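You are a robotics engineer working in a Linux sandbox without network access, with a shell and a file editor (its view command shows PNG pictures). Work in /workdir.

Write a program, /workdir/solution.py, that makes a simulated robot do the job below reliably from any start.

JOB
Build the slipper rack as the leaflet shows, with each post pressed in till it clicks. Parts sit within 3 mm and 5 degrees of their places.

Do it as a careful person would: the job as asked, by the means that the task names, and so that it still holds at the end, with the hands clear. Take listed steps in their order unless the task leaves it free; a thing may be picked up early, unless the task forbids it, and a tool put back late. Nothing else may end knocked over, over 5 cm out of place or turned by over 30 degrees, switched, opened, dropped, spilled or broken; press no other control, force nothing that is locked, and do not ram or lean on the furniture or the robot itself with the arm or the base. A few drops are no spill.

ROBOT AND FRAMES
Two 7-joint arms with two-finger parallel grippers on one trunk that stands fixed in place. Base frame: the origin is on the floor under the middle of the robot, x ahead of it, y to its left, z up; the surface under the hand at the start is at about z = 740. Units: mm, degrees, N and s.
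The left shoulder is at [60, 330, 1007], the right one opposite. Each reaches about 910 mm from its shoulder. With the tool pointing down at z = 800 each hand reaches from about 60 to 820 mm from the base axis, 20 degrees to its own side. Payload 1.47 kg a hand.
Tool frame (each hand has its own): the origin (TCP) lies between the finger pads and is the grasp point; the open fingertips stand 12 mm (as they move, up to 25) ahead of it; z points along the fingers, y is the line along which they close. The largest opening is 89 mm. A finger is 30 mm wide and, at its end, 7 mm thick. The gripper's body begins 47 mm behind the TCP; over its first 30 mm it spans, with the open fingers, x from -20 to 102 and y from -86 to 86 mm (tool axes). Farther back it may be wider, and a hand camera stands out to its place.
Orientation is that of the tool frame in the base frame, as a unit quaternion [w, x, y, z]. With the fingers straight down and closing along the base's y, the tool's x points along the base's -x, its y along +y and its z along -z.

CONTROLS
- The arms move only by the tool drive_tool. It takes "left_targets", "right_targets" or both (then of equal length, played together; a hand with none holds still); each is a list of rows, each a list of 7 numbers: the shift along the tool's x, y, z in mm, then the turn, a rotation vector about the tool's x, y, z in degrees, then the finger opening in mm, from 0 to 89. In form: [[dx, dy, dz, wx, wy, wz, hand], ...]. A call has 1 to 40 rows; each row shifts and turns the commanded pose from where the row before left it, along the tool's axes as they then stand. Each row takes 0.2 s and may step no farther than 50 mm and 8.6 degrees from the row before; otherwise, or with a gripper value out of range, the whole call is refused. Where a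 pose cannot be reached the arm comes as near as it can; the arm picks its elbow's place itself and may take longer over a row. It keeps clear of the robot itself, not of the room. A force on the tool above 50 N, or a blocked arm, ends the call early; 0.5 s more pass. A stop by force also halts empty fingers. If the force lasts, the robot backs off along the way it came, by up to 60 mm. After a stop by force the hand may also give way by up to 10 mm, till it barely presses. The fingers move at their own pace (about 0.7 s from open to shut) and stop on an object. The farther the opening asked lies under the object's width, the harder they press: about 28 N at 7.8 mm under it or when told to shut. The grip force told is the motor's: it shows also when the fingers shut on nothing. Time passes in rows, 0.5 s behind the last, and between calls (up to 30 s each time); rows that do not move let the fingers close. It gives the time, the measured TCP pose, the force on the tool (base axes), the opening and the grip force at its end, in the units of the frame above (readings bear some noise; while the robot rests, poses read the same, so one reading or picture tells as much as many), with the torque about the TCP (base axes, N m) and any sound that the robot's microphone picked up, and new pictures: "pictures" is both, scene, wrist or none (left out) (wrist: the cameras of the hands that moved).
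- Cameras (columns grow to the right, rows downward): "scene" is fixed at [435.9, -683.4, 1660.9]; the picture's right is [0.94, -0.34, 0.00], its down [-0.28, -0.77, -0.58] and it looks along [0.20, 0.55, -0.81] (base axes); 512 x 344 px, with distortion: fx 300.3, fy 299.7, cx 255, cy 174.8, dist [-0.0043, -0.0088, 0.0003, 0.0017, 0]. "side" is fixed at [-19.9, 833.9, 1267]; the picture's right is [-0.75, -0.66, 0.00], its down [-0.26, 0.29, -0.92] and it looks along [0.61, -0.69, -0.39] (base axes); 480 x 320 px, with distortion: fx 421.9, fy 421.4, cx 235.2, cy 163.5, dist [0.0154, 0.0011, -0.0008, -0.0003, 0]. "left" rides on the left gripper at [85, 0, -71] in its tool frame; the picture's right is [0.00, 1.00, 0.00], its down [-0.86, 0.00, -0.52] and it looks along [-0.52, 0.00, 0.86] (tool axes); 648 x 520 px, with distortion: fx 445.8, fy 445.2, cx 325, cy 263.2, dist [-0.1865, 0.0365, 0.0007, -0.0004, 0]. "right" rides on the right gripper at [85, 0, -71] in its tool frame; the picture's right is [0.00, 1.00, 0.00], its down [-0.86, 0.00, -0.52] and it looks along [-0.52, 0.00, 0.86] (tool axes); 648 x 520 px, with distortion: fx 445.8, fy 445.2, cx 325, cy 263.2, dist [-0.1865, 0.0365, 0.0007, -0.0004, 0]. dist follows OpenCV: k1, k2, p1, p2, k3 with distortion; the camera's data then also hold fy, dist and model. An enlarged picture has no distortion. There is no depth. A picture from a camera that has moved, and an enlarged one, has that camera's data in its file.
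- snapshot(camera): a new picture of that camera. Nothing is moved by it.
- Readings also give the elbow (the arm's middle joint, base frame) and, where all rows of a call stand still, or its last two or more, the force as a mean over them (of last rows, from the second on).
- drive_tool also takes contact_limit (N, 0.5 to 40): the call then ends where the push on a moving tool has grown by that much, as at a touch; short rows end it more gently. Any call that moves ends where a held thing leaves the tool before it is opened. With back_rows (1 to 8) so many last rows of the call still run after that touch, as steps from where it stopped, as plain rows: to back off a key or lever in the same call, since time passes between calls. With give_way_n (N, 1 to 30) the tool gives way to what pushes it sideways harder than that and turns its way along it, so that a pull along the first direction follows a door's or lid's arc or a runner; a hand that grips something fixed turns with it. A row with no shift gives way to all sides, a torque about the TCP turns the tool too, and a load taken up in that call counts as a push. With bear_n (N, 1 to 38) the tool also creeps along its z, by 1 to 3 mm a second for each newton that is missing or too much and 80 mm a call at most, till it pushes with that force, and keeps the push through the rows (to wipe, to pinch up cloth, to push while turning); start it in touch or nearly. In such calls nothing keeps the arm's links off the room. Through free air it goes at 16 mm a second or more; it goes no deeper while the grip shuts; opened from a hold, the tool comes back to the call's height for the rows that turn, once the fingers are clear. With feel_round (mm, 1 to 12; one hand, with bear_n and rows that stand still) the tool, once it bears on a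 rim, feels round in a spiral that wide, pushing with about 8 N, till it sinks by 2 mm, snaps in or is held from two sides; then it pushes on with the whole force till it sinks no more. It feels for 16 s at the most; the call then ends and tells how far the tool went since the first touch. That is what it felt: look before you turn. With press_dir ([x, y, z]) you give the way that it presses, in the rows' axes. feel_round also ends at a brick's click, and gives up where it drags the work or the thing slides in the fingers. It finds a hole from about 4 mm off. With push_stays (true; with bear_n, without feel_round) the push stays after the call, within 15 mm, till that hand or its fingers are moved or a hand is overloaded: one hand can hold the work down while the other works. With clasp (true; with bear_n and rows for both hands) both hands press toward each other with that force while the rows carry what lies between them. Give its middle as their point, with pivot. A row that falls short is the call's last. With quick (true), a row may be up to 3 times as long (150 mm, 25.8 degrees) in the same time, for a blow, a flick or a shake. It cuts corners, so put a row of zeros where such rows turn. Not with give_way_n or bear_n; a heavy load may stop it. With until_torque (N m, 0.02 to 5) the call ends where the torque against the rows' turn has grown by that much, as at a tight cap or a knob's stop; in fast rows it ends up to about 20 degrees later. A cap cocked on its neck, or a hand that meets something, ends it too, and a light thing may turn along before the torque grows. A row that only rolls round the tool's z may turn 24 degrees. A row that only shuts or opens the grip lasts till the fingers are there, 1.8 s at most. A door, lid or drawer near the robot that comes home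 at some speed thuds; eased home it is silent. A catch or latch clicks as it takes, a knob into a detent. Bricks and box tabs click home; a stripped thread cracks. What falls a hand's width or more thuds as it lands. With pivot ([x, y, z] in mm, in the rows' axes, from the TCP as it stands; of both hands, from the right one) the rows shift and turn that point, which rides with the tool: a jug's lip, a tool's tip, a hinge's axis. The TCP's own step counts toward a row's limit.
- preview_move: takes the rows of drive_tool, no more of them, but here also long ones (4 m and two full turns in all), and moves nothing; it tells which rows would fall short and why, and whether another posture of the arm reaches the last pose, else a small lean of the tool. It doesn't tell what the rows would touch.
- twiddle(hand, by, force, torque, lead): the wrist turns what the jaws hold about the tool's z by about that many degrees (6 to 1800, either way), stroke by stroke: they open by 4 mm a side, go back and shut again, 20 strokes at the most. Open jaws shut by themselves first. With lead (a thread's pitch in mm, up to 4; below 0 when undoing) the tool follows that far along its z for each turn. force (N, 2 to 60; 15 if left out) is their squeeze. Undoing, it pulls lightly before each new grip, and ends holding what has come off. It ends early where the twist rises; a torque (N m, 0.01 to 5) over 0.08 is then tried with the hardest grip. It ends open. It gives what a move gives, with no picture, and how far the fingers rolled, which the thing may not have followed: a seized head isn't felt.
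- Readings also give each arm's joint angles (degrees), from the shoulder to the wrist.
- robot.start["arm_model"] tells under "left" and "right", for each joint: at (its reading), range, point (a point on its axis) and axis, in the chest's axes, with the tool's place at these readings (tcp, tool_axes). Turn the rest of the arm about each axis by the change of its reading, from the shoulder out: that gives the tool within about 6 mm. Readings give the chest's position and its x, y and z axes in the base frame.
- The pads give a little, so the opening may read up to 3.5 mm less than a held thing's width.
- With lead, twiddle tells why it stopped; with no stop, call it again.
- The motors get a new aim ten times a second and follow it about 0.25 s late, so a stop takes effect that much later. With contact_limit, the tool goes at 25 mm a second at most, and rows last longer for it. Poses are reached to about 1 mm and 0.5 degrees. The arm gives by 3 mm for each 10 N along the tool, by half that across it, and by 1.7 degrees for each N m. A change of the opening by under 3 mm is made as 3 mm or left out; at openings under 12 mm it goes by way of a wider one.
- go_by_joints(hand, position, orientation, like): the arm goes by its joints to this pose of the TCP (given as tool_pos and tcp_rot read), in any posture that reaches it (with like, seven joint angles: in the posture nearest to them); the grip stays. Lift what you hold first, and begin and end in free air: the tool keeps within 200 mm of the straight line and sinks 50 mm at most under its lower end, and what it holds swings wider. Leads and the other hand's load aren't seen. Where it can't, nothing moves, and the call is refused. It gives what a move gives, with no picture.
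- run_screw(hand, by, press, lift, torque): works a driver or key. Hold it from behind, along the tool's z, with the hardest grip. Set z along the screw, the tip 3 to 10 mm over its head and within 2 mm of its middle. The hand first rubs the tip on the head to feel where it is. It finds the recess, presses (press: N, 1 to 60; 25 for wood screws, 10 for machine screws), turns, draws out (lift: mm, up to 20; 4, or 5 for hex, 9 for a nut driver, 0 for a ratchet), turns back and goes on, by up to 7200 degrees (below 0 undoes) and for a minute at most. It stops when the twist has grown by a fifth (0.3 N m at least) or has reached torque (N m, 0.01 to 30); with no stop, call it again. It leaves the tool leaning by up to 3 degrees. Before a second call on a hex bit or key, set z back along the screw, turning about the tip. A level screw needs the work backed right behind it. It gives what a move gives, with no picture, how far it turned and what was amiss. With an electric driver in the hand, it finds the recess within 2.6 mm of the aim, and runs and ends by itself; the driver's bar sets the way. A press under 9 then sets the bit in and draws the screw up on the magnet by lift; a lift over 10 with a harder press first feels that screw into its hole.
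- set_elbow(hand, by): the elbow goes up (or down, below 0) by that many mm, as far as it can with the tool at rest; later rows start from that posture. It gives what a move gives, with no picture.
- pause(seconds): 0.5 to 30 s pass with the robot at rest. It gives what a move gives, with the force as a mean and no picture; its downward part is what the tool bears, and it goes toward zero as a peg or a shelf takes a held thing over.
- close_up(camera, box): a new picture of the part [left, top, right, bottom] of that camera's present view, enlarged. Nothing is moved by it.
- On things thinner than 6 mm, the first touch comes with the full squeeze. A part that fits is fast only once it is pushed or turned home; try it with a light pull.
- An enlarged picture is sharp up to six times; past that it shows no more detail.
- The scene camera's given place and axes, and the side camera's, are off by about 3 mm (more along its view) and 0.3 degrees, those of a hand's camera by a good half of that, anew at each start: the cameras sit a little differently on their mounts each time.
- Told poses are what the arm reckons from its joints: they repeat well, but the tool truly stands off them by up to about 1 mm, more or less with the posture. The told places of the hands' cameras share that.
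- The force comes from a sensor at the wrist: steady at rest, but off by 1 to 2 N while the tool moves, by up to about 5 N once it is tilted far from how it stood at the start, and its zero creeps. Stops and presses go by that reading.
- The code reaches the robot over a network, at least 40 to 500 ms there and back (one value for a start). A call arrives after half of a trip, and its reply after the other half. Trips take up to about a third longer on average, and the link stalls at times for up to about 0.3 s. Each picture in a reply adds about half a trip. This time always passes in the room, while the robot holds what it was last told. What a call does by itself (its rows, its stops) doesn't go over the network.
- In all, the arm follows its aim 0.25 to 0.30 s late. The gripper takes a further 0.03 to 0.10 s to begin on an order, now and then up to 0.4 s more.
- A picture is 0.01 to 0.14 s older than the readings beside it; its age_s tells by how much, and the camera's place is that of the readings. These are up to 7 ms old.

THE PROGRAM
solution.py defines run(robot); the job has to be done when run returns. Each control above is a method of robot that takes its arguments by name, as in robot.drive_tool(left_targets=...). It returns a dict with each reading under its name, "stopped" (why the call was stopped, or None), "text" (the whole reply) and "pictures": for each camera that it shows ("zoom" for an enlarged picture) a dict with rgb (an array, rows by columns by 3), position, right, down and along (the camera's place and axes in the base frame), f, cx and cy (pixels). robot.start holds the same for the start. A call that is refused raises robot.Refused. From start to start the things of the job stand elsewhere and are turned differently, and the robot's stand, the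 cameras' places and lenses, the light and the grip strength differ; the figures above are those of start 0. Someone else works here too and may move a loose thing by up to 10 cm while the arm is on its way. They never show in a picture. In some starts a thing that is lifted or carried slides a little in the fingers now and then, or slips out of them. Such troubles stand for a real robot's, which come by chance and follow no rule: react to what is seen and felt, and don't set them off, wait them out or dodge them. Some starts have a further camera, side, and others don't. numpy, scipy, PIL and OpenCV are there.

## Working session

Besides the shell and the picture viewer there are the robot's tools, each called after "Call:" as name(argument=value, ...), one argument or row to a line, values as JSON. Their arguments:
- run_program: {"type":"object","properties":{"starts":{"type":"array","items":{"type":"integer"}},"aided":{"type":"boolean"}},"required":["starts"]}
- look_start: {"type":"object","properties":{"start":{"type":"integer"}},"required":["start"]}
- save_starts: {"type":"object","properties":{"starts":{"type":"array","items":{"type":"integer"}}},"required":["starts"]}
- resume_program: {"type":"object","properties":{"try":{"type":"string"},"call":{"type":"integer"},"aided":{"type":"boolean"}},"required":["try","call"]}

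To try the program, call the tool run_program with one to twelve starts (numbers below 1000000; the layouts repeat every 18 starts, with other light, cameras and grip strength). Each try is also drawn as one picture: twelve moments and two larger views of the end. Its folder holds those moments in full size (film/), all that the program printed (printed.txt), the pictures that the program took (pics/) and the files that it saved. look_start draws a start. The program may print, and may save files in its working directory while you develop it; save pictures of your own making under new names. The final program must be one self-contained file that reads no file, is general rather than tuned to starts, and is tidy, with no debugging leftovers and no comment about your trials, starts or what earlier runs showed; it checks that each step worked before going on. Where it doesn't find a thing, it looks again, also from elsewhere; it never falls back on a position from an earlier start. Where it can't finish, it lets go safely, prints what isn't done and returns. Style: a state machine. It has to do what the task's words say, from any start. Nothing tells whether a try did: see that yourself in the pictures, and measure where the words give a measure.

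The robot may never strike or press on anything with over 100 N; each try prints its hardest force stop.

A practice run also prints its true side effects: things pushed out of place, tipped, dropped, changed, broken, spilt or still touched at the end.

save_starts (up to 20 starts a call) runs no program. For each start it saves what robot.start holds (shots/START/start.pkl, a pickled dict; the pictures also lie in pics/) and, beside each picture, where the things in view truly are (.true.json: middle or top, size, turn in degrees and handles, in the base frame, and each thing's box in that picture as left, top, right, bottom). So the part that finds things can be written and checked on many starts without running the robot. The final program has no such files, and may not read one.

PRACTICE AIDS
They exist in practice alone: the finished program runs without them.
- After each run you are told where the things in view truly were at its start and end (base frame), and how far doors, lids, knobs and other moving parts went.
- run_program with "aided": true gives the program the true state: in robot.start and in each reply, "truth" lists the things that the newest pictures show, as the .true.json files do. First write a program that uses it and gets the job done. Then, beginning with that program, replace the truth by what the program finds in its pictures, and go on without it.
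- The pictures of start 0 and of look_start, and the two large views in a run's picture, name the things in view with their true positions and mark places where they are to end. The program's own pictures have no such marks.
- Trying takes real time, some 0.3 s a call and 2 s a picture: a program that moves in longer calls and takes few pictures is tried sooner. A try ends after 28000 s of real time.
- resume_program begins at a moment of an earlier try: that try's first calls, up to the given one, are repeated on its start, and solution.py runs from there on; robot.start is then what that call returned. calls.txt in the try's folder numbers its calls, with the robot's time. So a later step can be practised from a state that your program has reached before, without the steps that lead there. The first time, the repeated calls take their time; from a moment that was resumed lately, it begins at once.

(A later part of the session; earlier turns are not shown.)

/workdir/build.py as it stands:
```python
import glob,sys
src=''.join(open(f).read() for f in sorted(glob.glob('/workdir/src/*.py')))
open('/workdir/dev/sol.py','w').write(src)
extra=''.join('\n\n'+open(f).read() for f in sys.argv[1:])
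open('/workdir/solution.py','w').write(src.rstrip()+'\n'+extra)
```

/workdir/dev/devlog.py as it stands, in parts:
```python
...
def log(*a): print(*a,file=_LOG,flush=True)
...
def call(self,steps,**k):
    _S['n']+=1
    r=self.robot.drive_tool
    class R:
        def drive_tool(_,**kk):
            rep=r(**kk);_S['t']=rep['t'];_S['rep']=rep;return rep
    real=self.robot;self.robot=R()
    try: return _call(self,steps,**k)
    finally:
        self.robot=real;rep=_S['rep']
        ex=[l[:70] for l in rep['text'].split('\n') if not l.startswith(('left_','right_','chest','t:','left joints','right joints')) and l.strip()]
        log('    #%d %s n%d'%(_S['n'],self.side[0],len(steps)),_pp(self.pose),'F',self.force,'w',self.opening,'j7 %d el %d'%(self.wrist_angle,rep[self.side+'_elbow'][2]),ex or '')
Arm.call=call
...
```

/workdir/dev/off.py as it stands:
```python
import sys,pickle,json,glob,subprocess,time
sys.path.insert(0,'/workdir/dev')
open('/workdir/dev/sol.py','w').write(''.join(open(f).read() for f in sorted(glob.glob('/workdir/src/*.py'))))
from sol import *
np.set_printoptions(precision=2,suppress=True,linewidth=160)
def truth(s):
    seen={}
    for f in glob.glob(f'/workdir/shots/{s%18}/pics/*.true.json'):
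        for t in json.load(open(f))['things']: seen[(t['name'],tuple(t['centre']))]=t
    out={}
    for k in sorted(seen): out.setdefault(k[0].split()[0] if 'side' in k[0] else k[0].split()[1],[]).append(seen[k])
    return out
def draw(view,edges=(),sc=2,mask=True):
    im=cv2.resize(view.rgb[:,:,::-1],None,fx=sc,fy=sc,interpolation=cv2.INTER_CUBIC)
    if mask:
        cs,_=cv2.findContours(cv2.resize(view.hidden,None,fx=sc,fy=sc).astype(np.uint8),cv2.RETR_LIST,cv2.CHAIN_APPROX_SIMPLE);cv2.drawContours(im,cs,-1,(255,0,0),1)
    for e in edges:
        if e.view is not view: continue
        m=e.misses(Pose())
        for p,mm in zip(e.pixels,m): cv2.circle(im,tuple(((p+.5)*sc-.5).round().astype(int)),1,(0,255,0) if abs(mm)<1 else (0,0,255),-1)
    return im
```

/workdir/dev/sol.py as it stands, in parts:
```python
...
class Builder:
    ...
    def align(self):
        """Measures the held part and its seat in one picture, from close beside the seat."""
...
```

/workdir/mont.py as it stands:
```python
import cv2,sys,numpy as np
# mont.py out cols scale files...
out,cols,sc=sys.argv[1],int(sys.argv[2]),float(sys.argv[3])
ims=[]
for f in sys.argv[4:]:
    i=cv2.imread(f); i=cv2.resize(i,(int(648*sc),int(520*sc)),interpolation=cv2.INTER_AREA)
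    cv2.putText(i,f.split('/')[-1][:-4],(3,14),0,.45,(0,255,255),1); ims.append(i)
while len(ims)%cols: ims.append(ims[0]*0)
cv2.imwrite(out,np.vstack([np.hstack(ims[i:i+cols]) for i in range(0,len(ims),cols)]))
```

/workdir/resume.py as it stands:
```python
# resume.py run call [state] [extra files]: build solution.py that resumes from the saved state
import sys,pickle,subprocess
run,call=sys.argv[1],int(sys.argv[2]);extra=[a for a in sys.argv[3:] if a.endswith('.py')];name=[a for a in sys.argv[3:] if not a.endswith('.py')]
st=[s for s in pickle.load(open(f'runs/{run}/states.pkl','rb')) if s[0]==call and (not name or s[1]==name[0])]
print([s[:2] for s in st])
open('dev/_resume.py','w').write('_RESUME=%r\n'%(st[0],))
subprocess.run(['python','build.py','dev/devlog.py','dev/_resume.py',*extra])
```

Call:
run_program(
  starts=[18,19,20,21,22,23,24,26,27],
)

```text
start 18: the program ran to its end; ended at 135 s after 46 calls; force stops 0; side effects: slipper top side is still touched; picture: runs/016_start18/film.png
truly, at the start (base frame, mm): rack base middle [619.0, -156.0, 753.0], turned 173.0 degrees; teal side piece middle [472.0, 203.0, 761.0], turned 179.0 degrees; teal side piece middle [574.0, 218.0, 761.0], turned 0.0 degrees; shelf rod middle [625.0, -296.0, 762.0], turned 90.0 degrees; shelf rod middle [625.0, -334.0, 762.0], turned 90.0 degrees; shelf rod middle [625.0, -376.0, 762.0], turned 90.0 degrees; pink side piece middle [599.0, 417.0, 754.0], turned -111.0 degrees; pink side piece middle [639.0, 144.0, 754.0], turned -167.0 degrees; shelf rod middle [625.0, -416.0, 762.0], turned 90.0 degrees; shelf rod middle [625.0, -454.0, 762.0], turned 90.0 degrees; shelf rod middle [625.0, -494.0, 762.0], turned 90.0 degrees; rack post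 middle [720.0, 320.0, 799.0], turned -90.0 degrees; rack post middle [720.0, 270.0, 799.0], turned -90.0 degrees; rack post middle [720.0, 220.0, 799.0], turned -90.0 degrees; rack post middle [720.0, 170.0, 799.0], turned -90.0 degrees; rack post middle [770.0, 320.0, 799.0], turned -90.0 degrees
truly, at the end (base frame, mm): rack base middle [619.0, -156.0, 753.0], turned 173.0 degrees; teal side piece middle [461.0, 464.0, 761.0], turned 3.0 degrees; teal side piece middle [709.0, 464.0, 761.0], turned -169.0 degrees; shelf rod middle [625.0, -296.0, 762.0], turned 90.0 degrees; shelf rod middle [625.0, -334.0, 762.0], turned 90.0 degrees; shelf rod middle [625.0, -376.0, 762.0], turned 90.0 degrees; pink side piece middle [559.0, 507.0, 754.0], turned -111.0 degrees; pink side piece middle [583.0, 498.0, 781.0], turned -117.0 degrees; shelf rod middle [625.0, -416.0, 762.0], turned 90.0 degrees; shelf rod middle [625.0, -454.0, 762.0], turned 90.0 degrees; shelf rod middle [625.0, -494.0, 762.0], turned 90.0 degrees; rack post middle [720.0, 320.0, 799.0], turned -90.0 degrees; rack post middle [720.0, 270.0, 799.0], turned -90.0 degrees; rack post middle [720.0, 220.0, 799.0], turned -90.0 degrees; rack post middle [720.0, 170.0, 799.0], turned -90.0 degrees; rack post middle [770.0, 320.0, 799.0], turned -90.0 degrees
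Trouble: something is under the pink

start 19: the program ran to its end; ended at 964 s after 446 calls; force stops 0; side effects: none; picture: runs/016_start19/film.png
truly, at the start (base frame, mm): rack base middle [600.0, 58.0, 753.0], turned -96.0 degrees; teal side piece middle [405.0, 366.0, 761.0], turned -7.0 degrees; teal side piece middle [438.0, 96.0, 761.0], turned 164.0 degrees; shelf rod middle [575.0, -196.0, 762.0], turned 90.0 degrees; shelf rod middle [575.0, -234.0, 762.0], turned 90.0 degrees; shelf rod middle [575.0, -276.0, 762.0], turned 90.0 degrees; pink side piece middle [548.0, 333.0, 754.0], turned 40.0 degrees; pink side piece middle [774.0, 475.0, 754.0], turned -98.0 degrees; shelf rod middle [575.0, -316.0, 762.0], turned 90.0 degrees; shelf rod middle [575.0, -354.0, 762.0], turned 90.0 degrees; shelf rod middle [575.0, -394.0, 762.0], turned 90.0 degrees; rack post middle [670.0, 420.0, 799.0], turned -90.0 degrees; rack post middle [670.0, 370.0, 799.0], turned -90.0 degrees; rack post middle [670.0, 320.0, 799.0], turned -90.0 degrees; rack post middle [670.0, 270.0, 799.0], turned -90.0 degrees; rack post middle [720.0, 420.0, 799.0], turned -90.0 degrees
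truly, at the end (base frame, mm): rack base middle [476.0, 48.0, 753.0], turned -90.0 degrees; teal side piece middle [477.0, -102.0, 862.0], turned 90.0 degrees; teal side piece middle [475.0, 198.0, 862.0], turned -90.0 degrees; shelf rod middle [517.0, 49.0, 865.0], turned -180.0 degrees; shelf rod middle [475.0, 48.0, 865.0], turned -180.0 degrees; shelf rod middle [433.0, 47.0, 865.0], turned -180.0 degrees; pink side piece middle [476.0, -102.0, 972.0], turned 90.0 degrees; pink side piece middle [475.0, 198.0, 972.0], turned -90.0 degrees; shelf rod middle [517.0, 47.0, 982.0], turned -180.0 degrees; shelf rod middle [475.0, 48.0, 982.0], turned -180.0 degrees; shelf rod middle [434.0, 48.0, 982.0], turned -180.0 degrees; rack post middle [552.0, -101.0, 805.0], turned -170.0 degrees; rack post middle [400.0, 198.0, 805.0], turned -150.0 degrees; rack post middle [402.0, -102.0, 922.0], turned -157.0 degrees; rack post middle [550.0, 199.0, 805.0], turned -45.0 degrees; rack post middle [402.0, -102.0, 805.0], turned 171.0 degrees
The rack is built.

start 20: the program ran to its end; ended at 1049 s after 444 calls; force stops 0; side effects: none; picture: runs/016_start20/film.png
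truly, at the start (base frame, mm): rack base middle [635.0, 129.0, 753.0], turned -107.0 degrees; teal side piece middle [606.0, 621.0, 761.0], turned 67.0 degrees; teal side piece middle [507.0, 434.0, 761.0], turned -12.0 degrees; shelf rod middle [575.0, -96.0, 762.0], turned 90.0 degrees; shelf rod middle [575.0, -134.0, 762.0], turned 90.0 degrees; shelf rod middle [575.0, -176.0, 762.0], turned 90.0 degrees; pink side piece middle [418.0, 476.0, 754.0], turned 15.0 degrees; pink side piece middle [613.0, 425.0, 754.0], turned 167.0 degrees; shelf rod middle [575.0, -216.0, 762.0], turned 90.0 degrees; shelf rod middle [575.0, -254.0, 762.0], turned 90.0 degrees; shelf rod middle [575.0, -294.0, 762.0], turned 90.0 degrees; rack post middle [670.0, 520.0, 799.0], turned -90.0 degrees; rack post middle [670.0, 470.0, 799.0], turned -90.0 degrees; rack post middle [670.0, 420.0, 799.0], turned -90.0 degrees; rack post middle [670.0, 370.0, 799.0], turned -90.0 degrees; rack post middle [720.0, 520.0, 799.0], turned -90.0 degrees
truly, at the end (base frame, mm): rack base middle [483.0, 126.0, 753.0], turned -89.0 degrees; teal side piece middle [481.0, 276.0, 862.0], turned -89.0 degrees; teal side piece middle [485.0, -24.0, 862.0], turned 91.0 degrees; shelf rod middle [525.0, 126.0, 865.0], turned -179.0 degrees; shelf rod middle [483.0, 125.0, 865.0], turned -179.0 degrees; shelf rod middle [441.0, 125.0, 865.0], turned -179.0 degrees; pink side piece middle [481.0, 276.0, 972.0], turned -89.0 degrees; pink side piece middle [485.0, -25.0, 972.0], turned 91.0 degrees; shelf rod middle [524.0, 125.0, 982.0], turned -179.0 degrees; shelf rod middle [482.0, 124.0, 982.0], turned -179.0 degrees; shelf rod middle [441.0, 124.0, 982.0], turned -179.0 degrees; rack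 post middle [560.0, -23.0, 805.0], turned -169.0 degrees; rack post middle [556.0, 277.0, 805.0], turned -144.0 degrees; rack post middle [406.0, 275.0, 805.0], turned -149.0 degrees; rack post middle [560.0, -24.0, 922.0], turned -130.0 degrees; rack post middle [410.0, -25.0, 805.0], turned 171.0 degrees
The rack is built.

start 21: the program ran to its end; ended at 995 s after 444 calls; force stops 0; side effects: none; picture: runs/016_start21/film.png
truly, at the start (base frame, mm): rack base middle [603.0, 104.0, 753.0], turned -163.0 degrees; teal side piece middle [618.0, 294.0, 761.0], turned 85.0 degrees; teal side piece middle [527.0, 491.0, 761.0], turned -170.0 degrees; shelf rod middle [625.0, -96.0, 762.0], turned 90.0 degrees; shelf rod middle [625.0, -134.0, 762.0], turned 90.0 degrees; shelf rod middle [625.0, -176.0, 762.0], turned 90.0 degrees; pink side piece middle [592.0, 465.0, 754.0], turned 4.0 degrees; pink side piece middle [655.0, 522.0, 754.0], turned 173.0 degrees; shelf rod middle [625.0, -216.0, 762.0], turned 90.0 degrees; shelf rod middle [625.0, -254.0, 762.0], turned 90.0 degrees; shelf rod middle [625.0, -294.0, 762.0], turned 90.0 degrees; rack post middle [720.0, 520.0, 799.0], turned -90.0 degrees; rack post middle [720.0, 470.0, 799.0], turned -90.0 degrees; rack post middle [720.0, 420.0, 799.0], turned -90.0 degrees; rack post middle [720.0, 370.0, 799.0], turned -90.0 degrees; rack post middle [770.0, 520.0, 799.0], turned -90.0 degrees
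truly, at the end (base frame, mm): rack base middle [524.0, 157.0, 753.0], turned 90.0 degrees; teal side piece middle [524.0, 307.0, 862.0], turned -90.0 degrees; teal side piece middle [523.0, 7.0, 862.0], turned 90.0 degrees; shelf rod middle [566.0, 157.0, 865.0], turned 180.0 degrees; shelf rod middle [523.0, 156.0, 865.0], turned 180.0 degrees; shelf rod middle [482.0, 156.0, 865.0], turned 180.0 degrees; pink side piece middle [523.0, 7.0, 972.0], turned 90.0 degrees; pink side piece middle [524.0, 307.0, 972.0], turned -90.0 degrees; shelf rod middle [566.0, 158.0, 982.0], turned 180.0 degrees; shelf rod middle [524.0, 158.0, 982.0], turned 180.0 degrees; shelf rod middle [482.0, 157.0, 982.0], turned 180.0 degrees; rack post middle [600.0, 307.0, 805.0], turned -110.0 degrees; rack post middle [448.0, 7.0, 805.0], turned -170.0 degrees; rack post middle [450.0, 307.0, 805.0], turned -109.0 degrees; rack post middle [598.0, 7.0, 805.0], turned -170.0 degrees; rack post middle [449.0, 307.0, 922.0], turned -108.0 degrees
The rack is built.

start 22: the program ran to its end; ended at 924 s after 440 calls; force stops 0; side effects: none; picture: runs/016_start22/film.png
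truly, at the start (base frame, mm): rack base middle [574.0, 60.0, 753.0], turned -28.0 degrees; teal side piece middle [426.0, 357.0, 761.0], turned -4.0 degrees; teal side piece middle [523.0, 342.0, 761.0], turned -18.0 degrees; shelf rod middle [575.0, -196.0, 762.0], turned 90.0 degrees; shelf rod middle [575.0, -234.0, 762.0], turned 90.0 degrees; shelf rod middle [575.0, -276.0, 762.0], turned 90.0 degrees; pink side piece middle [727.0, 542.0, 754.0], turned -108.0 degrees; pink side piece middle [609.0, 362.0, 754.0], turned -9.0 degrees; shelf rod middle [575.0, -316.0, 762.0], turned 90.0 degrees; shelf rod middle [575.0, -354.0, 762.0], turned 90.0 degrees; shelf rod middle [575.0, -394.0, 762.0], turned 90.0 degrees; rack post middle [670.0, 420.0, 799.0], turned -90.0 degrees; rack post middle [670.0, 370.0, 799.0], turned -90.0 degrees; rack post middle [670.0, 320.0, 799.0], turned -90.0 degrees; rack post middle [670.0, 270.0, 799.0], turned -90.0 degrees; rack post middle [720.0, 420.0, 799.0], turned -90.0 degrees
truly, at the end (base frame, mm): rack base middle [483.0, 56.0, 753.0], turned -89.0 degrees; teal side piece middle [482.0, 206.0, 862.0], turned -89.0 degrees; teal side piece middle [484.0, -94.0, 862.0], turned 91.0 degrees; shelf rod middle [525.0, 57.0, 865.0], turned -179.0 degrees; shelf rod middle [483.0, 55.0, 865.0], turned -179.0 degrees; shelf rod middle [441.0, 55.0, 865.0], turned -179.0 degrees; pink side piece middle [482.0, 205.0, 972.0], turned -89.0 degrees; pink side piece middle [485.0, -94.0, 972.0], turned 91.0 degrees; shelf rod middle [525.0, 56.0, 982.0], turned -179.0 degrees; shelf rod middle [483.0, 55.0, 982.0], turned -179.0 degrees; shelf rod middle [442.0, 55.0, 982.0], turned -179.0 degrees; rack post middle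 [406.0, 205.0, 805.0], turned -110.0 degrees; rack post middle [409.0, -95.0, 805.0], turned 170.0 degrees; rack post middle [559.0, -94.0, 805.0], turned -90.0 degrees; rack post middle [556.0, 206.0, 805.0], turned -90.0 degrees; rack post middle [407.0, 205.0, 922.0], turned -110.0 degrees
The rack is built.

start 23: the program ran to its end; ended at 980 s after 447 calls; force stops 0; side effects: none; picture: runs/016_start23/film.png
truly, at the start (base frame, mm): rack base middle [656.0, 1.0, 753.0], turned -95.0 degrees; teal side piece middle [465.0, 366.0, 761.0], turned 5.0 degrees; teal side piece middle [529.0, 484.0, 761.0], turned 1.0 degrees; shelf rod middle [625.0, -196.0, 762.0], turned 90.0 degrees; shelf rod middle [625.0, -234.0, 762.0], turned 90.0 degrees; shelf rod middle [625.0, -276.0, 762.0], turned 90.0 degrees; pink side piece middle [740.0, 500.0, 754.0], turned 102.0 degrees; pink side piece middle [637.0, 203.0, 754.0], turned -89.0 degrees; shelf rod middle [625.0, -316.0, 762.0], turned 90.0 degrees; shelf rod middle [625.0, -354.0, 762.0], turned 90.0 degrees; shelf rod middle [625.0, -394.0, 762.0], turned 90.0 degrees; rack post middle [720.0, 420.0, 799.0], turned -90.0 degrees; rack post middle [720.0, 370.0, 799.0], turned -90.0 degrees; rack post middle [720.0, 320.0, 799.0], turned -90.0 degrees; rack post middle [720.0, 270.0, 799.0], turned -90.0 degrees; rack post middle [770.0, 420.0, 799.0], turned -90.0 degrees
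truly, at the end (base frame, mm): rack base middle [523.0, 75.0, 753.0], turned -90.0 degrees; teal side piece middle [524.0, -76.0, 862.0], turned 90.0 degrees; teal side piece middle [522.0, 225.0, 862.0], turned -90.0 degrees; shelf rod middle [565.0, 74.0, 865.0], turned -180.0 degrees; shelf rod middle [523.0, 73.0, 865.0], turned -180.0 degrees; shelf rod middle [481.0, 73.0, 865.0], turned -180.0 degrees; pink side piece middle [524.0, -76.0, 972.0], turned 90.0 degrees; pink side piece middle [523.0, 225.0, 972.0], turned -90.0 degrees; shelf rod middle [565.0, 74.0, 982.0], turned -180.0 degrees; shelf rod middle [524.0, 74.0, 982.0], turned -180.0 degrees; shelf rod middle [482.0, 74.0, 982.0], turned -180.0 degrees; rack post middle [449.0, -76.0, 805.0], turned -180.0 degrees; rack post middle [449.0, -76.0, 922.0], turned -130.0 degrees; rack post middle [598.0, 225.0, 805.0], turned -150.0 degrees; rack post middle [599.0, -75.0, 805.0], turned -90.0 degrees; rack post middle [447.0, 224.0, 922.0], turned -110.0 degrees
The rack is built.

start 24: the program ran to its end; ended at 740 s after 315 calls; force stops 0; side effects: none; picture: runs/016_start24/film.png
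truly, at the start (base frame, mm): rack base middle [580.0, -3.0, 753.0], turned -90.0 degrees; teal side piece middle [405.0, 317.0, 761.0], turned 179.0 degrees; teal side piece middle [458.0, 382.0, 761.0], turned 6.0 degrees; shelf rod middle [575.0, -246.0, 762.0], turned 90.0 degrees; shelf rod middle [575.0, -284.0, 762.0], turned 90.0 degrees; shelf rod middle [575.0, -326.0, 762.0], turned 90.0 degrees; pink side piece middle [576.0, 357.0, 754.0], turned 154.0 degrees; pink side piece middle [432.0, 70.0, 754.0], turned -172.0 degrees; shelf rod middle [575.0, -366.0, 762.0], turned 90.0 degrees; shelf rod middle [575.0, -404.0, 762.0], turned 90.0 degrees; shelf rod middle [575.0, -444.0, 762.0], turned 90.0 degrees; rack post middle [670.0, 370.0, 799.0], turned -90.0 degrees; rack post middle [670.0, 320.0, 799.0], turned -90.0 degrees; rack post middle [670.0, 270.0, 799.0], turned -90.0 degrees; rack post middle [670.0, 220.0, 799.0], turned -90.0 degrees; rack post middle [720.0, 370.0, 799.0], turned -90.0 degrees
truly, at the end (base frame, mm): rack base middle [516.0, 18.0, 753.0], turned -108.0 degrees; teal side piece middle [469.0, -124.0, 862.0], turned 72.0 degrees; teal side piece middle [562.0, 161.0, 862.0], turned -108.0 degrees; shelf rod middle [555.0, 5.0, 865.0], turned 162.0 degrees; shelf rod middle [515.0, 17.0, 865.0], turned 162.0 degrees; shelf rod middle [476.0, 31.0, 865.0], turned 162.0 degrees; pink side piece middle [576.0, 357.0, 754.0], turned 154.0 degrees; pink side piece middle [710.0, 510.0, 754.0], turned -164.0 degrees; shelf rod middle [575.0, -366.0, 762.0], turned 90.0 degrees; shelf rod middle [575.0, -404.0, 762.0], turned 90.0 degrees; shelf rod middle [575.0, -444.0, 762.0], turned 90.0 degrees; rack post middle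 [491.0, 184.0, 805.0], turned -148.0 degrees; rack post middle [541.0, -148.0, 922.0], turned -107.0 degrees; rack post middle [634.0, 137.0, 805.0], turned -69.0 degrees; rack post middle [541.0, -148.0, 805.0], turned -88.0 degrees; rack post middle [633.0, 137.0, 922.0], turned -108.0 degrees
Trouble: no post can be taken to its place

start 26: the program ran to its end; ended at 611 s after 276 calls; force stops 0; side effects: slipper top post is still touched; picture: runs/016_start26/film.png
truly, at the start (base frame, mm): rack base middle [629.0, 39.0, 753.0], turned -113.0 degrees; teal side piece middle [413.0, 223.0, 761.0], turned 11.0 degrees; teal side piece middle [479.0, 346.0, 761.0], turned -2.0 degrees; shelf rod middle [575.0, -196.0, 762.0], turned 90.0 degrees; shelf rod middle [575.0, -234.0, 762.0], turned 90.0 degrees; shelf rod middle [575.0, -276.0, 762.0], turned 90.0 degrees; pink side piece middle [568.0, 359.0, 754.0], turned -4.0 degrees; pink side piece middle [850.0, 367.0, 754.0], turned 166.0 degrees; shelf rod middle [575.0, -316.0, 762.0], turned 90.0 degrees; shelf rod middle [575.0, -354.0, 762.0], turned 90.0 degrees; shelf rod middle [575.0, -394.0, 762.0], turned 90.0 degrees; rack post middle [670.0, 420.0, 799.0], turned -90.0 degrees; rack post middle [670.0, 370.0, 799.0], turned -90.0 degrees; rack post middle [670.0, 320.0, 799.0], turned -90.0 degrees; rack post middle [670.0, 270.0, 799.0], turned -90.0 degrees; rack post middle [720.0, 420.0, 799.0], turned -90.0 degrees
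truly, at the end (base frame, mm): rack base middle [556.0, 58.0, 753.0], turned 54.0 degrees; teal side piece middle [468.0, -63.0, 862.0], turned 54.0 degrees; teal side piece middle [644.0, 179.0, 862.0], turned -126.0 degrees; shelf rod middle [590.0, 33.0, 865.0], turned 144.0 degrees; shelf rod middle [556.0, 58.0, 865.0], turned 144.0 degrees; shelf rod middle [522.0, 82.0, 865.0], turned 144.0 degrees; pink side piece middle [568.0, 359.0, 754.0], turned -4.0 degrees; pink side piece middle [850.0, 367.0, 754.0], turned 166.0 degrees; shelf rod middle [575.0, -316.0, 762.0], turned 90.0 degrees; shelf rod middle [575.0, -354.0, 762.0], turned 90.0 degrees; shelf rod middle [575.0, -394.0, 762.0], turned 90.0 degrees; rack post middle [670.0, 420.0, 799.0], turned -90.0 degrees; rack post middle [583.0, 224.0, 805.0], turned -146.0 degrees; rack post middle [705.0, 135.0, 805.0], turned -86.0 degrees; rack post middle [528.0, -107.0, 805.0], turned -86.0 degrees; rack post middle [720.0, 420.0, 799.0], turned -90.0 degrees
Trouble: the rack is not where it was

start 27: the program ran to its end; ended at 278 s after 96 calls; force stops 0; side effects: slipper middle post is still touched; picture: runs/016_start27/film.png
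truly, at the start (base frame, mm): rack base middle [657.0, -76.0, 753.0], turned -72.0 degrees; teal side piece middle [520.0, 193.0, 761.0], turned -122.0 degrees; teal side piece middle [661.0, 412.0, 761.0], turned 87.0 degrees; shelf rod middle [625.0, -296.0, 762.0], turned 90.0 degrees; shelf rod middle [625.0, -334.0, 762.0], turned 90.0 degrees; shelf rod middle [625.0, -376.0, 762.0], turned 90.0 degrees; pink side piece middle [463.0, 20.0, 754.0], turned 163.0 degrees; pink side piece middle [644.0, 243.0, 754.0], turned 4.0 degrees; shelf rod middle [625.0, -416.0, 762.0], turned 90.0 degrees; shelf rod middle [625.0, -454.0, 762.0], turned 90.0 degrees; shelf rod middle [625.0, -494.0, 762.0], turned 90.0 degrees; rack post middle [720.0, 320.0, 799.0], turned -90.0 degrees; rack post middle [720.0, 270.0, 799.0], turned -90.0 degrees; rack post middle [720.0, 220.0, 799.0], turned -90.0 degrees; rack post middle [720.0, 170.0, 799.0], turned -90.0 degrees; rack post middle [770.0, 320.0, 799.0], turned -90.0 degrees
truly, at the end (base frame, mm): rack base middle [524.0, 20.0, 753.0], turned -90.0 degrees; teal side piece middle [481.0, 459.0, 761.0], turned 17.0 degrees; teal side piece middle [661.0, 412.0, 761.0], turned 87.0 degrees; shelf rod middle [625.0, -296.0, 762.0], turned 90.0 degrees; shelf rod middle [625.0, -334.0, 762.0], turned 90.0 degrees; shelf rod middle [625.0, -376.0, 762.0], turned 90.0 degrees; pink side piece middle [700.0, 499.0, 754.0], turned -120.0 degrees; pink side piece middle [644.0, 243.0, 754.0], turned 4.0 degrees; shelf rod middle [625.0, -416.0, 762.0], turned 90.0 degrees; shelf rod middle [625.0, -454.0, 762.0], turned 90.0 degrees; shelf rod middle [625.0, -494.0, 762.0], turned 90.0 degrees; rack post middle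 [601.0, -69.0, 940.0], turned -106.0 degrees; rack post middle [720.0, 270.0, 799.0], turned -90.0 degrees; rack post middle [720.0, 220.0, 799.0], turned -90.0 degrees; rack post middle [720.0, 170.0, 799.0], turned -90.0 degrees; rack post middle [770.0, 320.0, 799.0], turned -90.0 degrees
Trouble: the left hand cannot get to its goal
```

```bash
cd /workdir && grep -v '#' runs/016_start18/log.txt | cut -c1-130; for s in 24 26 27; do echo == $s; tail -9 runs/016_start$s/log.txt | cut -c1-190; done; python dev/rv.py 3 0.8 016_start18:5,6,7 016_start26:-1 016_start24:-1 016_start27:-1
```

```text
> survey t 0 call 0
   fit v[1] base black [ 0.1  0.1  0.   0.   0.  -0.7  0.2] share 0.93 n 239 [ 621.9 -156.   740. ] h173.3 l0.0
   fit v[2] holder wood [-0.4  1.1  0.   0.   0.  -0.3 -0.8] share 0.80 n 165 [740.9 243.6 740. ] h89.7 l0.0
   fit v[0] rods steel [-2.2 -0.3  0.   0.   0.  -0.2 -0.1] share 0.77 n 510 [ 627.8 -394.3  740. ] h-0.2 l0.0
   fit v[2] teal teal [-2.6 -1.1  0.   0.   0.  -0.5  0. ] share 1.00 n 413 [571.1 217.4 740. ] h89.5 l0.0
   fit v[2] teal teal [-0.7 -2.2  0.   0.   0.  -1.3 -0.1] share 0.90 n 218 [470.2 203.3 740. ] h88.7 l0.0
   fit v[3] pink pink [ 0.4  0.9  0.   0.   0.   0.1 -1.2] share 0.86 n 198 [595.3 417.3 740. ] h159.1 l0.0
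   fit v[2] pink pink [ 0.5 -0.3  0.   0.   0.   0.5 -0.5] share 1.00 n 205 [636.2 144.5 740. ] h102.5 l0.0
> arrange t 39.1 call 13
> locate t 39.1 call 13 teal [571.1 217.4 740. ] -> [710. 460. 740.]
   fit v[5] teal teal [-3.9  2.2  0.   0.   0.  -0.  -0.2] share 0.84 n 341 [573.3 221.2 740. ] h-90.5 l0.0
> grasp t 53.0 call 16
> set_down t 61.4 call 20
> arrange t 78.2 call 25
> locate t 78.2 call 25 teal [470.2 203.3 740. ] -> [460. 460. 740.]
   fit v[6] teal teal [ 3.7 -1.4  0.   0.   0.  -0.1 -0.3] share 0.84 n 342 [471.6 206.9 740. ] h88.6 l0.0
> grasp t 87.7 call 28
> set_down t 97.3 call 33
> arrange t 112.3 call 38
> locate t 112.3 call 38 pink [636.2 144.5 740. ] -> [580. 500. 740.]
   fit v[7] pink pink [ 2.8 -2.6  0.   0.   0.   0.1 -0.3] share 0.85 n 322 [638.1 147.8 740. ] h102.6 l0.0
> grasp t 119.9 call 40
> set_down t 128.4 call 44
> recover t 135.1 call 46 something is under the pink
== 24
> press t 729.1 call 309
    #310 l n4 [ 633.8  136.5 1024.4] h-18.6 l0.1 F [0.2 0.4 0. ] w 0.0 j7 0 el 1244 
    #311 l n2 [ 633.9  136.4 1014.9] h-18.6 l0.1 F [0.1 0.1 0.1] w 0.0 j7 0 el 1244 
    #312 l n13 [ 634.5  136.2 1003.5] h-18.6 l0.1 F [0.  0.3 1.1] w 0.0 j7 0 el 1244 ['stopped in row 13 (left hand): the force on the tool changed by as muc']
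    #313 l n5 [ 635.   136.  1002.4] h-18.6 l1.1 F [-2.3  1.1 23.7] w 0.0 j7 0 el 1247 ['heard: snap']
    #314 l n6 [ 633.4  136.9 1002. ] h-18.6 l0.2 F [0.1 0.3 2.5] w 0.0 j7 0 el 1244 
    #315 l n3 [ 633.3  137.  1026.1] h-18.6 l0.3 F [0.  0.3 0.2] w 0.0 j7 0 el 1243 
> choose t 740.1 call 315
> recover t 740.1 call 315 no post can be taken to its place
== 26
    #272 l n13 [720.  369.8 842.2] h-44.9 l0.1 F [-0.1  0.1 -0.4] w 31.9 j7 -66 el 1145 
    #273 l n1 [720.  369.8 842.1] h-44.9 l0.1 F [-0.2 -0.1 -0.4] w 18.8 j7 -66 el 1145 
    #274 l n6 [720.2 370.2 882.2] h-44.9 l0.1 F [-0.3  0.  -0.9] w 18.8 j7 -65 el 1158 
> align t 604.9 call 274
    #275 l n24 [388.  -38.7 998. ] h-43.3 l0.5 F [-0.1  0.  -0.7] w 18.8 j7 2 el 1295 
    #276 l n2 [388.3 -38.6 998.1] h-43.3 l0.3 F [-0.2  0.  -0.8] w 18.8 j7 2 el 1295 
   fit v[42] post cap+black [-0.1 -0.3 -1.5  0.   0.3 -0.  -0.3] share 0.65 n 39 [388.5 -37.5 999.1] h-43.2 l0.5
   fit v[42] base black+teal+pink+cap [-6.  -0.2  0.   0.   0.   4.1 -0.4] share 0.49 n 150 [407.7 -18.7 866. ] h55.9 l0.0
> recover t 611.4 call 276 the rack is not where it was
== 27
    #90 l n4 [710.8 325.5 891.9] h-29.8 l10.1 F [0. 0. 0.] w 32.5 j7 -9 el 1184 
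    #91 l n13 [719.5 320.7 841.8] h-30.2 l10.2 F [ 0.   0.  -0.1] w 32.5 j7 -8 el 1161 
    #92 l n1 [719.5 320.6 842. ] h-30.2 l10.2 F [-0.1 -0.2  0.1] w 18.7 j7 -8 el 1161 
    #93 l n6 [719.8 320.4 882.2] h-30.2 l10.1 F [ 0.1 -0.2 -0.3] w 18.7 j7 -9 el 1177 
> align t 270.5 call 93
    #94 l n25 [601.  -63.8 992. ] h-46.3 l9.7 F [ 0.  -0.1 -0.1] w 18.7 j7 16 el 1136 ['left hand out of reach, approached as far as the arm can: row 18 (row ']
    #95 l n11 [601.8 -66.1 987.3] h-46.2 l10.3 F [ 0.1  0.1 -0.3] w 18.7 j7 16 el 1140 ['left hand out of reach, approached as far as the arm can: row 1 (row 1']
    #96 l n10 [601.2 -68.8 982.8] h-46.3 l10.3 F [ 0.2 -0.2 -0.1] w 18.7 j7 16 el 1138 ['left hand out of reach, approached as far as the arm can: row 1 (row 1']
> recover t 277.7 call 96 the left hand cannot get to its goal
```

View /workdir/v/a.png

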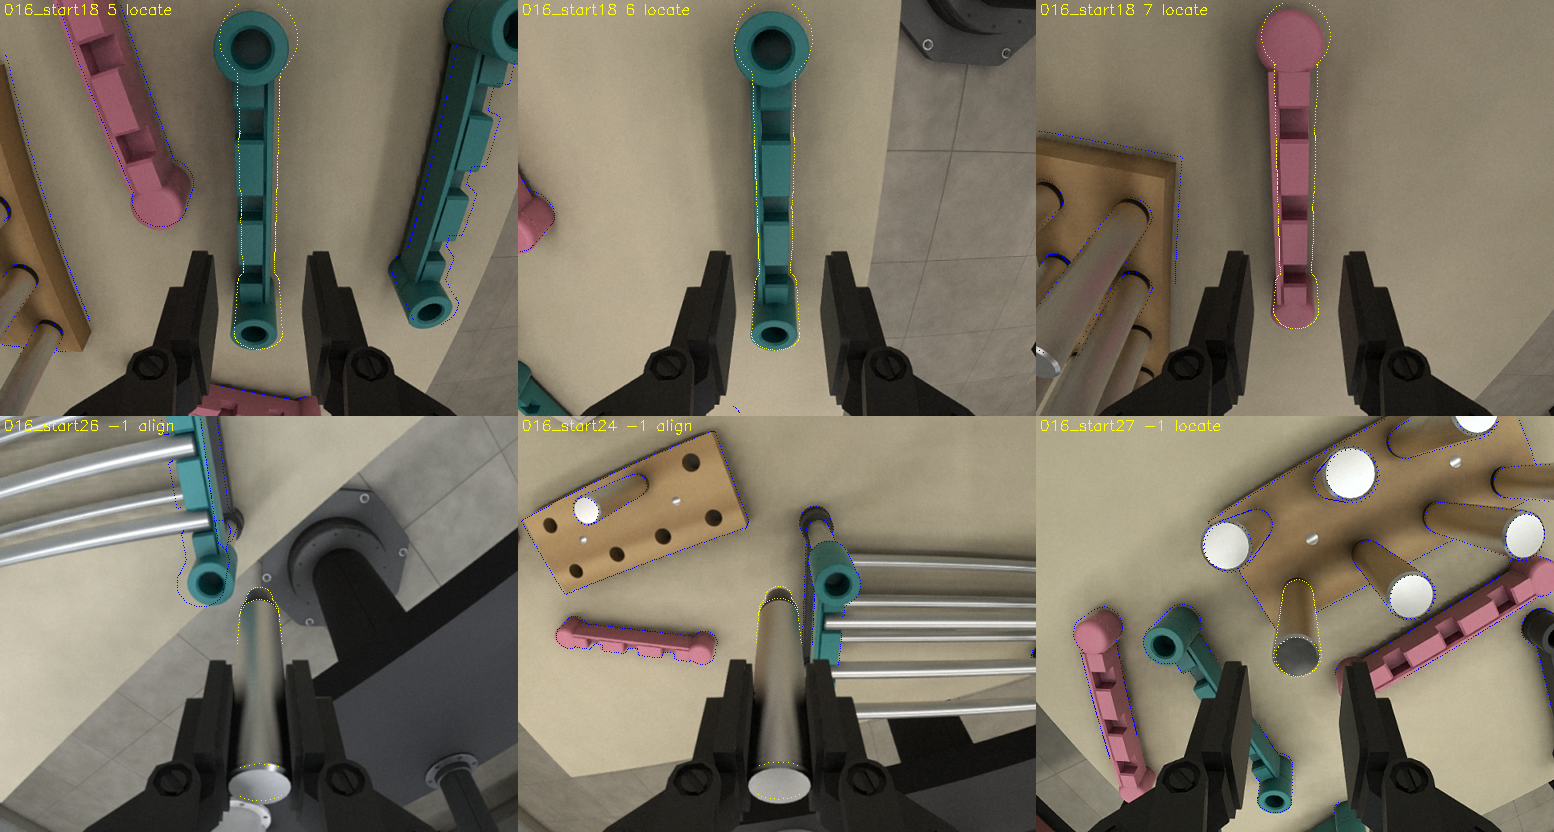

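```bash
cd /workdir && sed -i 's/ex=\[l\[:70\] for l/ex=[l[:42] if "force on the tool changed" in l else l[:260] for l/' dev/devlog.py && sed -i "s/'j7 %d el %d'%(self.wrist_angle,rep\[self.side+'_elbow'\]\[2\]),ex or '')/'j7 %d el %d'%(self.wrist_angle,rep[self.side+'_elbow'][2]),ex or '',rep[self.side+'_joint angles'] if 'reach' in rep['text'] else '')/" dev/devlog.py && cat > dev/x1.py <<'E'
def experiment(b):
    try: b.align()
    except Trouble as e: log(e)
    log(b.left.robot.start.get('arm_model'))
E
python resume.py 016_start27 93 align dev/x1.py; python mont.py v/a.png 4 0.9 runs/016_start18/film/0[4-9]* runs/016_start18/film/1*; ls runs/016_start18/film; sed -n '/> grasp t 53/,/> recover/p' runs/016_start18/log.txt | cut -c1-100
```

```text
[(93, 'align')]
00_0s.png
01_13s.png
02_19s.png
03_30s.png
04_51s.png
05_70s.png
06_76s.png
07_91s.png
08_104s.png
09_119s.png
10_125s.png
11_135s.png
> grasp t 53.0 call 16
    #17 l n4 [574.  221.3 818.7] h-90.8 l0.4 F [0.4 0.3 0.5] w 31.9 j7 -73 el 1259 
    #18 l n13 [573.1 221.2 767.7] h-90.2 l0.3 F [0.2 0.3 0.7] w 31.9 j7 -72 el 1241 
    #19 l n1 [573.  221.2 767.9] h-90.2 l0.3 F [0.4 0.  0.5] w 16.7 j7 -72 el 1241 
    #20 l n6 [572.9 221.2 808. ] h-90.2 l0.3 F [ 0.4  0.3 -0.5] w 16.7 j7 -73 el 1256 
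> set_down t 61.4 call 20
    #21 l n37 [710.1 460.  822.2] h101.2 l0.2 F [ 0.5  0.2 -0.7] w 16.7 j7 82 el 1165 
    #22 l n12 [710.6 459.8 776.6] h101.2 l0.2 F [ 0.4  0.  -0.2] w 16.7 j7 81 el 1146 
    #23 l n8 [710.2 459.5 768. ] h101.2 l0.0 F [0.7 0.6 2.6] w 16.7 j7 82 el 1144 
    #24 l n1 [710.1 459.6 765.4] h101.2 l0.0 F [0.  0.3 0.4] w 31.9 j7 82 el 1143 
    #25 l n4 [709.6 459.7 810.8] h101.2 l0.2 F [0.  0.1 0.6] w 31.9 j7 82 el 1160 
> arrange t 78.2 call 25
> locate t 78.2 call 25 teal [470.2 203.3 740. ] -> [460. 460. 740.]
    #26 l n32 [472.  202.4 842.9] h-91.1 l0.3 F [0.4 0.  0.4] w 31.9 j7 -72 el 1295 
    #27 l n2 [470.  203.3 843. ] h-91.5 l0.3 F [0.  0.  0.1] w 31.9 j7 -73 el 1296 
    #28 l n2 [469.9 203.1 842.9] h-91.5 l0.3 F [ 0.4 -0.1 -0.1] w 31.9 j7 -73 el 1296 
   fit v[6] teal teal [ 3.7 -1.4  0.   0.   0.  -0.1 -0.3] share 0.84 n 342 [471.6 206.9 740. ] h88.
> grasp t 87.7 call 28
    #29 l n4 [472.  207.5 819.4] h-91.5 l0.3 F [0.3 0.  0.4] w 31.9 j7 -72 el 1291 
    #30 l n2 [471.8 206.6 817.9] h-91.5 l0.1 F [ 0.2 -0.1 -0.1] w 31.9 j7 -72 el 1291 
    #31 l n13 [472.4 206.3 768.6] h-91.5 l0.1 F [0.  0.3 0.4] w 31.9 j7 -69 el 1278 
    #32 l n1 [472.3 206.4 768.7] h-91.5 l0.1 F [0.  0.5 0.6] w 17.1 j7 -69 el 1278 
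    #33 l n6 [471.7 206.5 808.3] h-91.5 l0.1 F [ 0.   0.4 -0.8] w 17.1 j7 -71 el 1289 
> set_down t 97.3 call 33
    #34 l n30 [460.1 460.6 823. ] h93.0 l0.2 F [ 0.1 -0.2 -0.7] w 16.7 j7 74 el 1295 
    #35 l n12 [460.3 459.6 775.7] h93.0 l0.2 F [ 0.2 -0.3 -0.2] w 16.7 j7 73 el 1284 
    #36 l n8 [460.8 461.1 768.6] h93.0 l0.2 F [-0.2  0.2  0.6] w 16.7 j7 72 el 1280 ['stopped in row
    #37 l n1 [460.9 461.1 768.6] h93.0 l0.2 F [0.  0.1 0.4] w 31.9 j7 72 el 1280 
    #38 l n4 [460.3 460.7 813.7] h93.0 l0.3 F [-0.1 -0.3 -0.2] w 31.9 j7 74 el 1293 
> arrange t 112.3 call 38
> locate t 112.3 call 38 pink [636.2 144.5 740. ] -> [580. 500. 740.]
    #39 l n28 [636.2 144.4 842.7] h-77.5 l0.2 F [0.2 0.  0.6] w 31.9 j7 -50 el 1219 
    #40 l n2 [636.3 144.2 842.9] h-77.5 l0.2 F [0.2 0.1 0.4] w 31.9 j7 -50 el 1219 
   fit v[7] pink pink [ 2.8 -2.6  0.   0.   0.   0.1 -0.3] share 0.85 n 322 [638.1 147.8 740. ] h102
> grasp t 119.9 call 40
    #41 l n5 [638.4 147.5 818.8] h-77.5 l0.1 F [0.4 0.3 0.4] w 31.9 j7 -50 el 1210 
    #42 l n13 [638.6 147.8 768. ] h-77.5 l0.1 F [0.3 0.3 0.4] w 31.9 j7 -49 el 1191 
    #43 l n1 [638.9 147.7 768. ] h-77.2 l0.3 F [0.6 0.3 0.4] w 16.7 j7 -49 el 1190 
    #44 l n6 [638.2 147.9 808.1] h-77.2 l0.3 F [ 0.2  0.2 -0.4] w 16.7 j7 -50 el 1206 
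> set_down t 128.4 call 44
    #45 l n16 [580.2 500.  822.5] h-26.8 l0.1 F [ 0.1  0.  -0.3] w 16.7 j7 -42 el 1251 
    #46 l n12 [580.1 499.9 795.4] h-26.8 l0.2 F [ 0.  -0.1 -0.5] w 16.7 j7 -42 el 1241 ['stopped in 
> recover t 135.1 call 46 something is under the pink
```

Call:
resume_program(
  try="016_start27",
  call=93,
)

```text
start 27: the program ran to its end; ended at 278 s after 3 calls; force stops 0; side effects: slipper middle post is still touched; picture: runs/017_start27/film.png
truly, at the start (base frame, mm): rack base middle [657.0, -76.0, 753.0], turned -72.0 degrees; teal side piece middle [520.0, 193.0, 761.0], turned -122.0 degrees; teal side piece middle [661.0, 412.0, 761.0], turned 87.0 degrees; shelf rod middle [625.0, -296.0, 762.0], turned 90.0 degrees; shelf rod middle [625.0, -334.0, 762.0], turned 90.0 degrees; shelf rod middle [625.0, -376.0, 762.0], turned 90.0 degrees; pink side piece middle [463.0, 20.0, 754.0], turned 163.0 degrees; pink side piece middle [644.0, 243.0, 754.0], turned 4.0 degrees; shelf rod middle [625.0, -416.0, 762.0], turned 90.0 degrees; shelf rod middle [625.0, -454.0, 762.0], turned 90.0 degrees; shelf rod middle [625.0, -494.0, 762.0], turned 90.0 degrees; rack post middle [720.0, 320.0, 799.0], turned -90.0 degrees; rack post middle [720.0, 270.0, 799.0], turned -90.0 degrees; rack post middle [720.0, 220.0, 799.0], turned -90.0 degrees; rack post middle [720.0, 170.0, 799.0], turned -90.0 degrees; rack post middle [770.0, 320.0, 799.0], turned -90.0 degrees
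truly, at the end (base frame, mm): rack base middle [524.0, 20.0, 753.0], turned -90.0 degrees; teal side piece middle [481.0, 459.0, 761.0], turned 17.0 degrees; teal side piece middle [661.0, 412.0, 761.0], turned 87.0 degrees; shelf rod middle [625.0, -296.0, 762.0], turned 90.0 degrees; shelf rod middle [625.0, -334.0, 762.0], turned 90.0 degrees; shelf rod middle [625.0, -376.0, 762.0], turned 90.0 degrees; pink side piece middle [700.0, 499.0, 754.0], turned -120.0 degrees; pink side piece middle [644.0, 243.0, 754.0], turned 4.0 degrees; shelf rod middle [625.0, -416.0, 762.0], turned 90.0 degrees; shelf rod middle [625.0, -454.0, 762.0], turned 90.0 degrees; shelf rod middle [625.0, -494.0, 762.0], turned 90.0 degrees; rack post middle [600.0, -69.0, 941.0], turned -106.0 degrees; rack post middle [720.0, 270.0, 799.0], turned -90.0 degrees; rack post middle [720.0, 220.0, 799.0], turned -90.0 degrees; rack post middle [720.0, 170.0, 799.0], turned -90.0 degrees; rack post middle [770.0, 320.0, 799.0], turned -90.0 degrees
```

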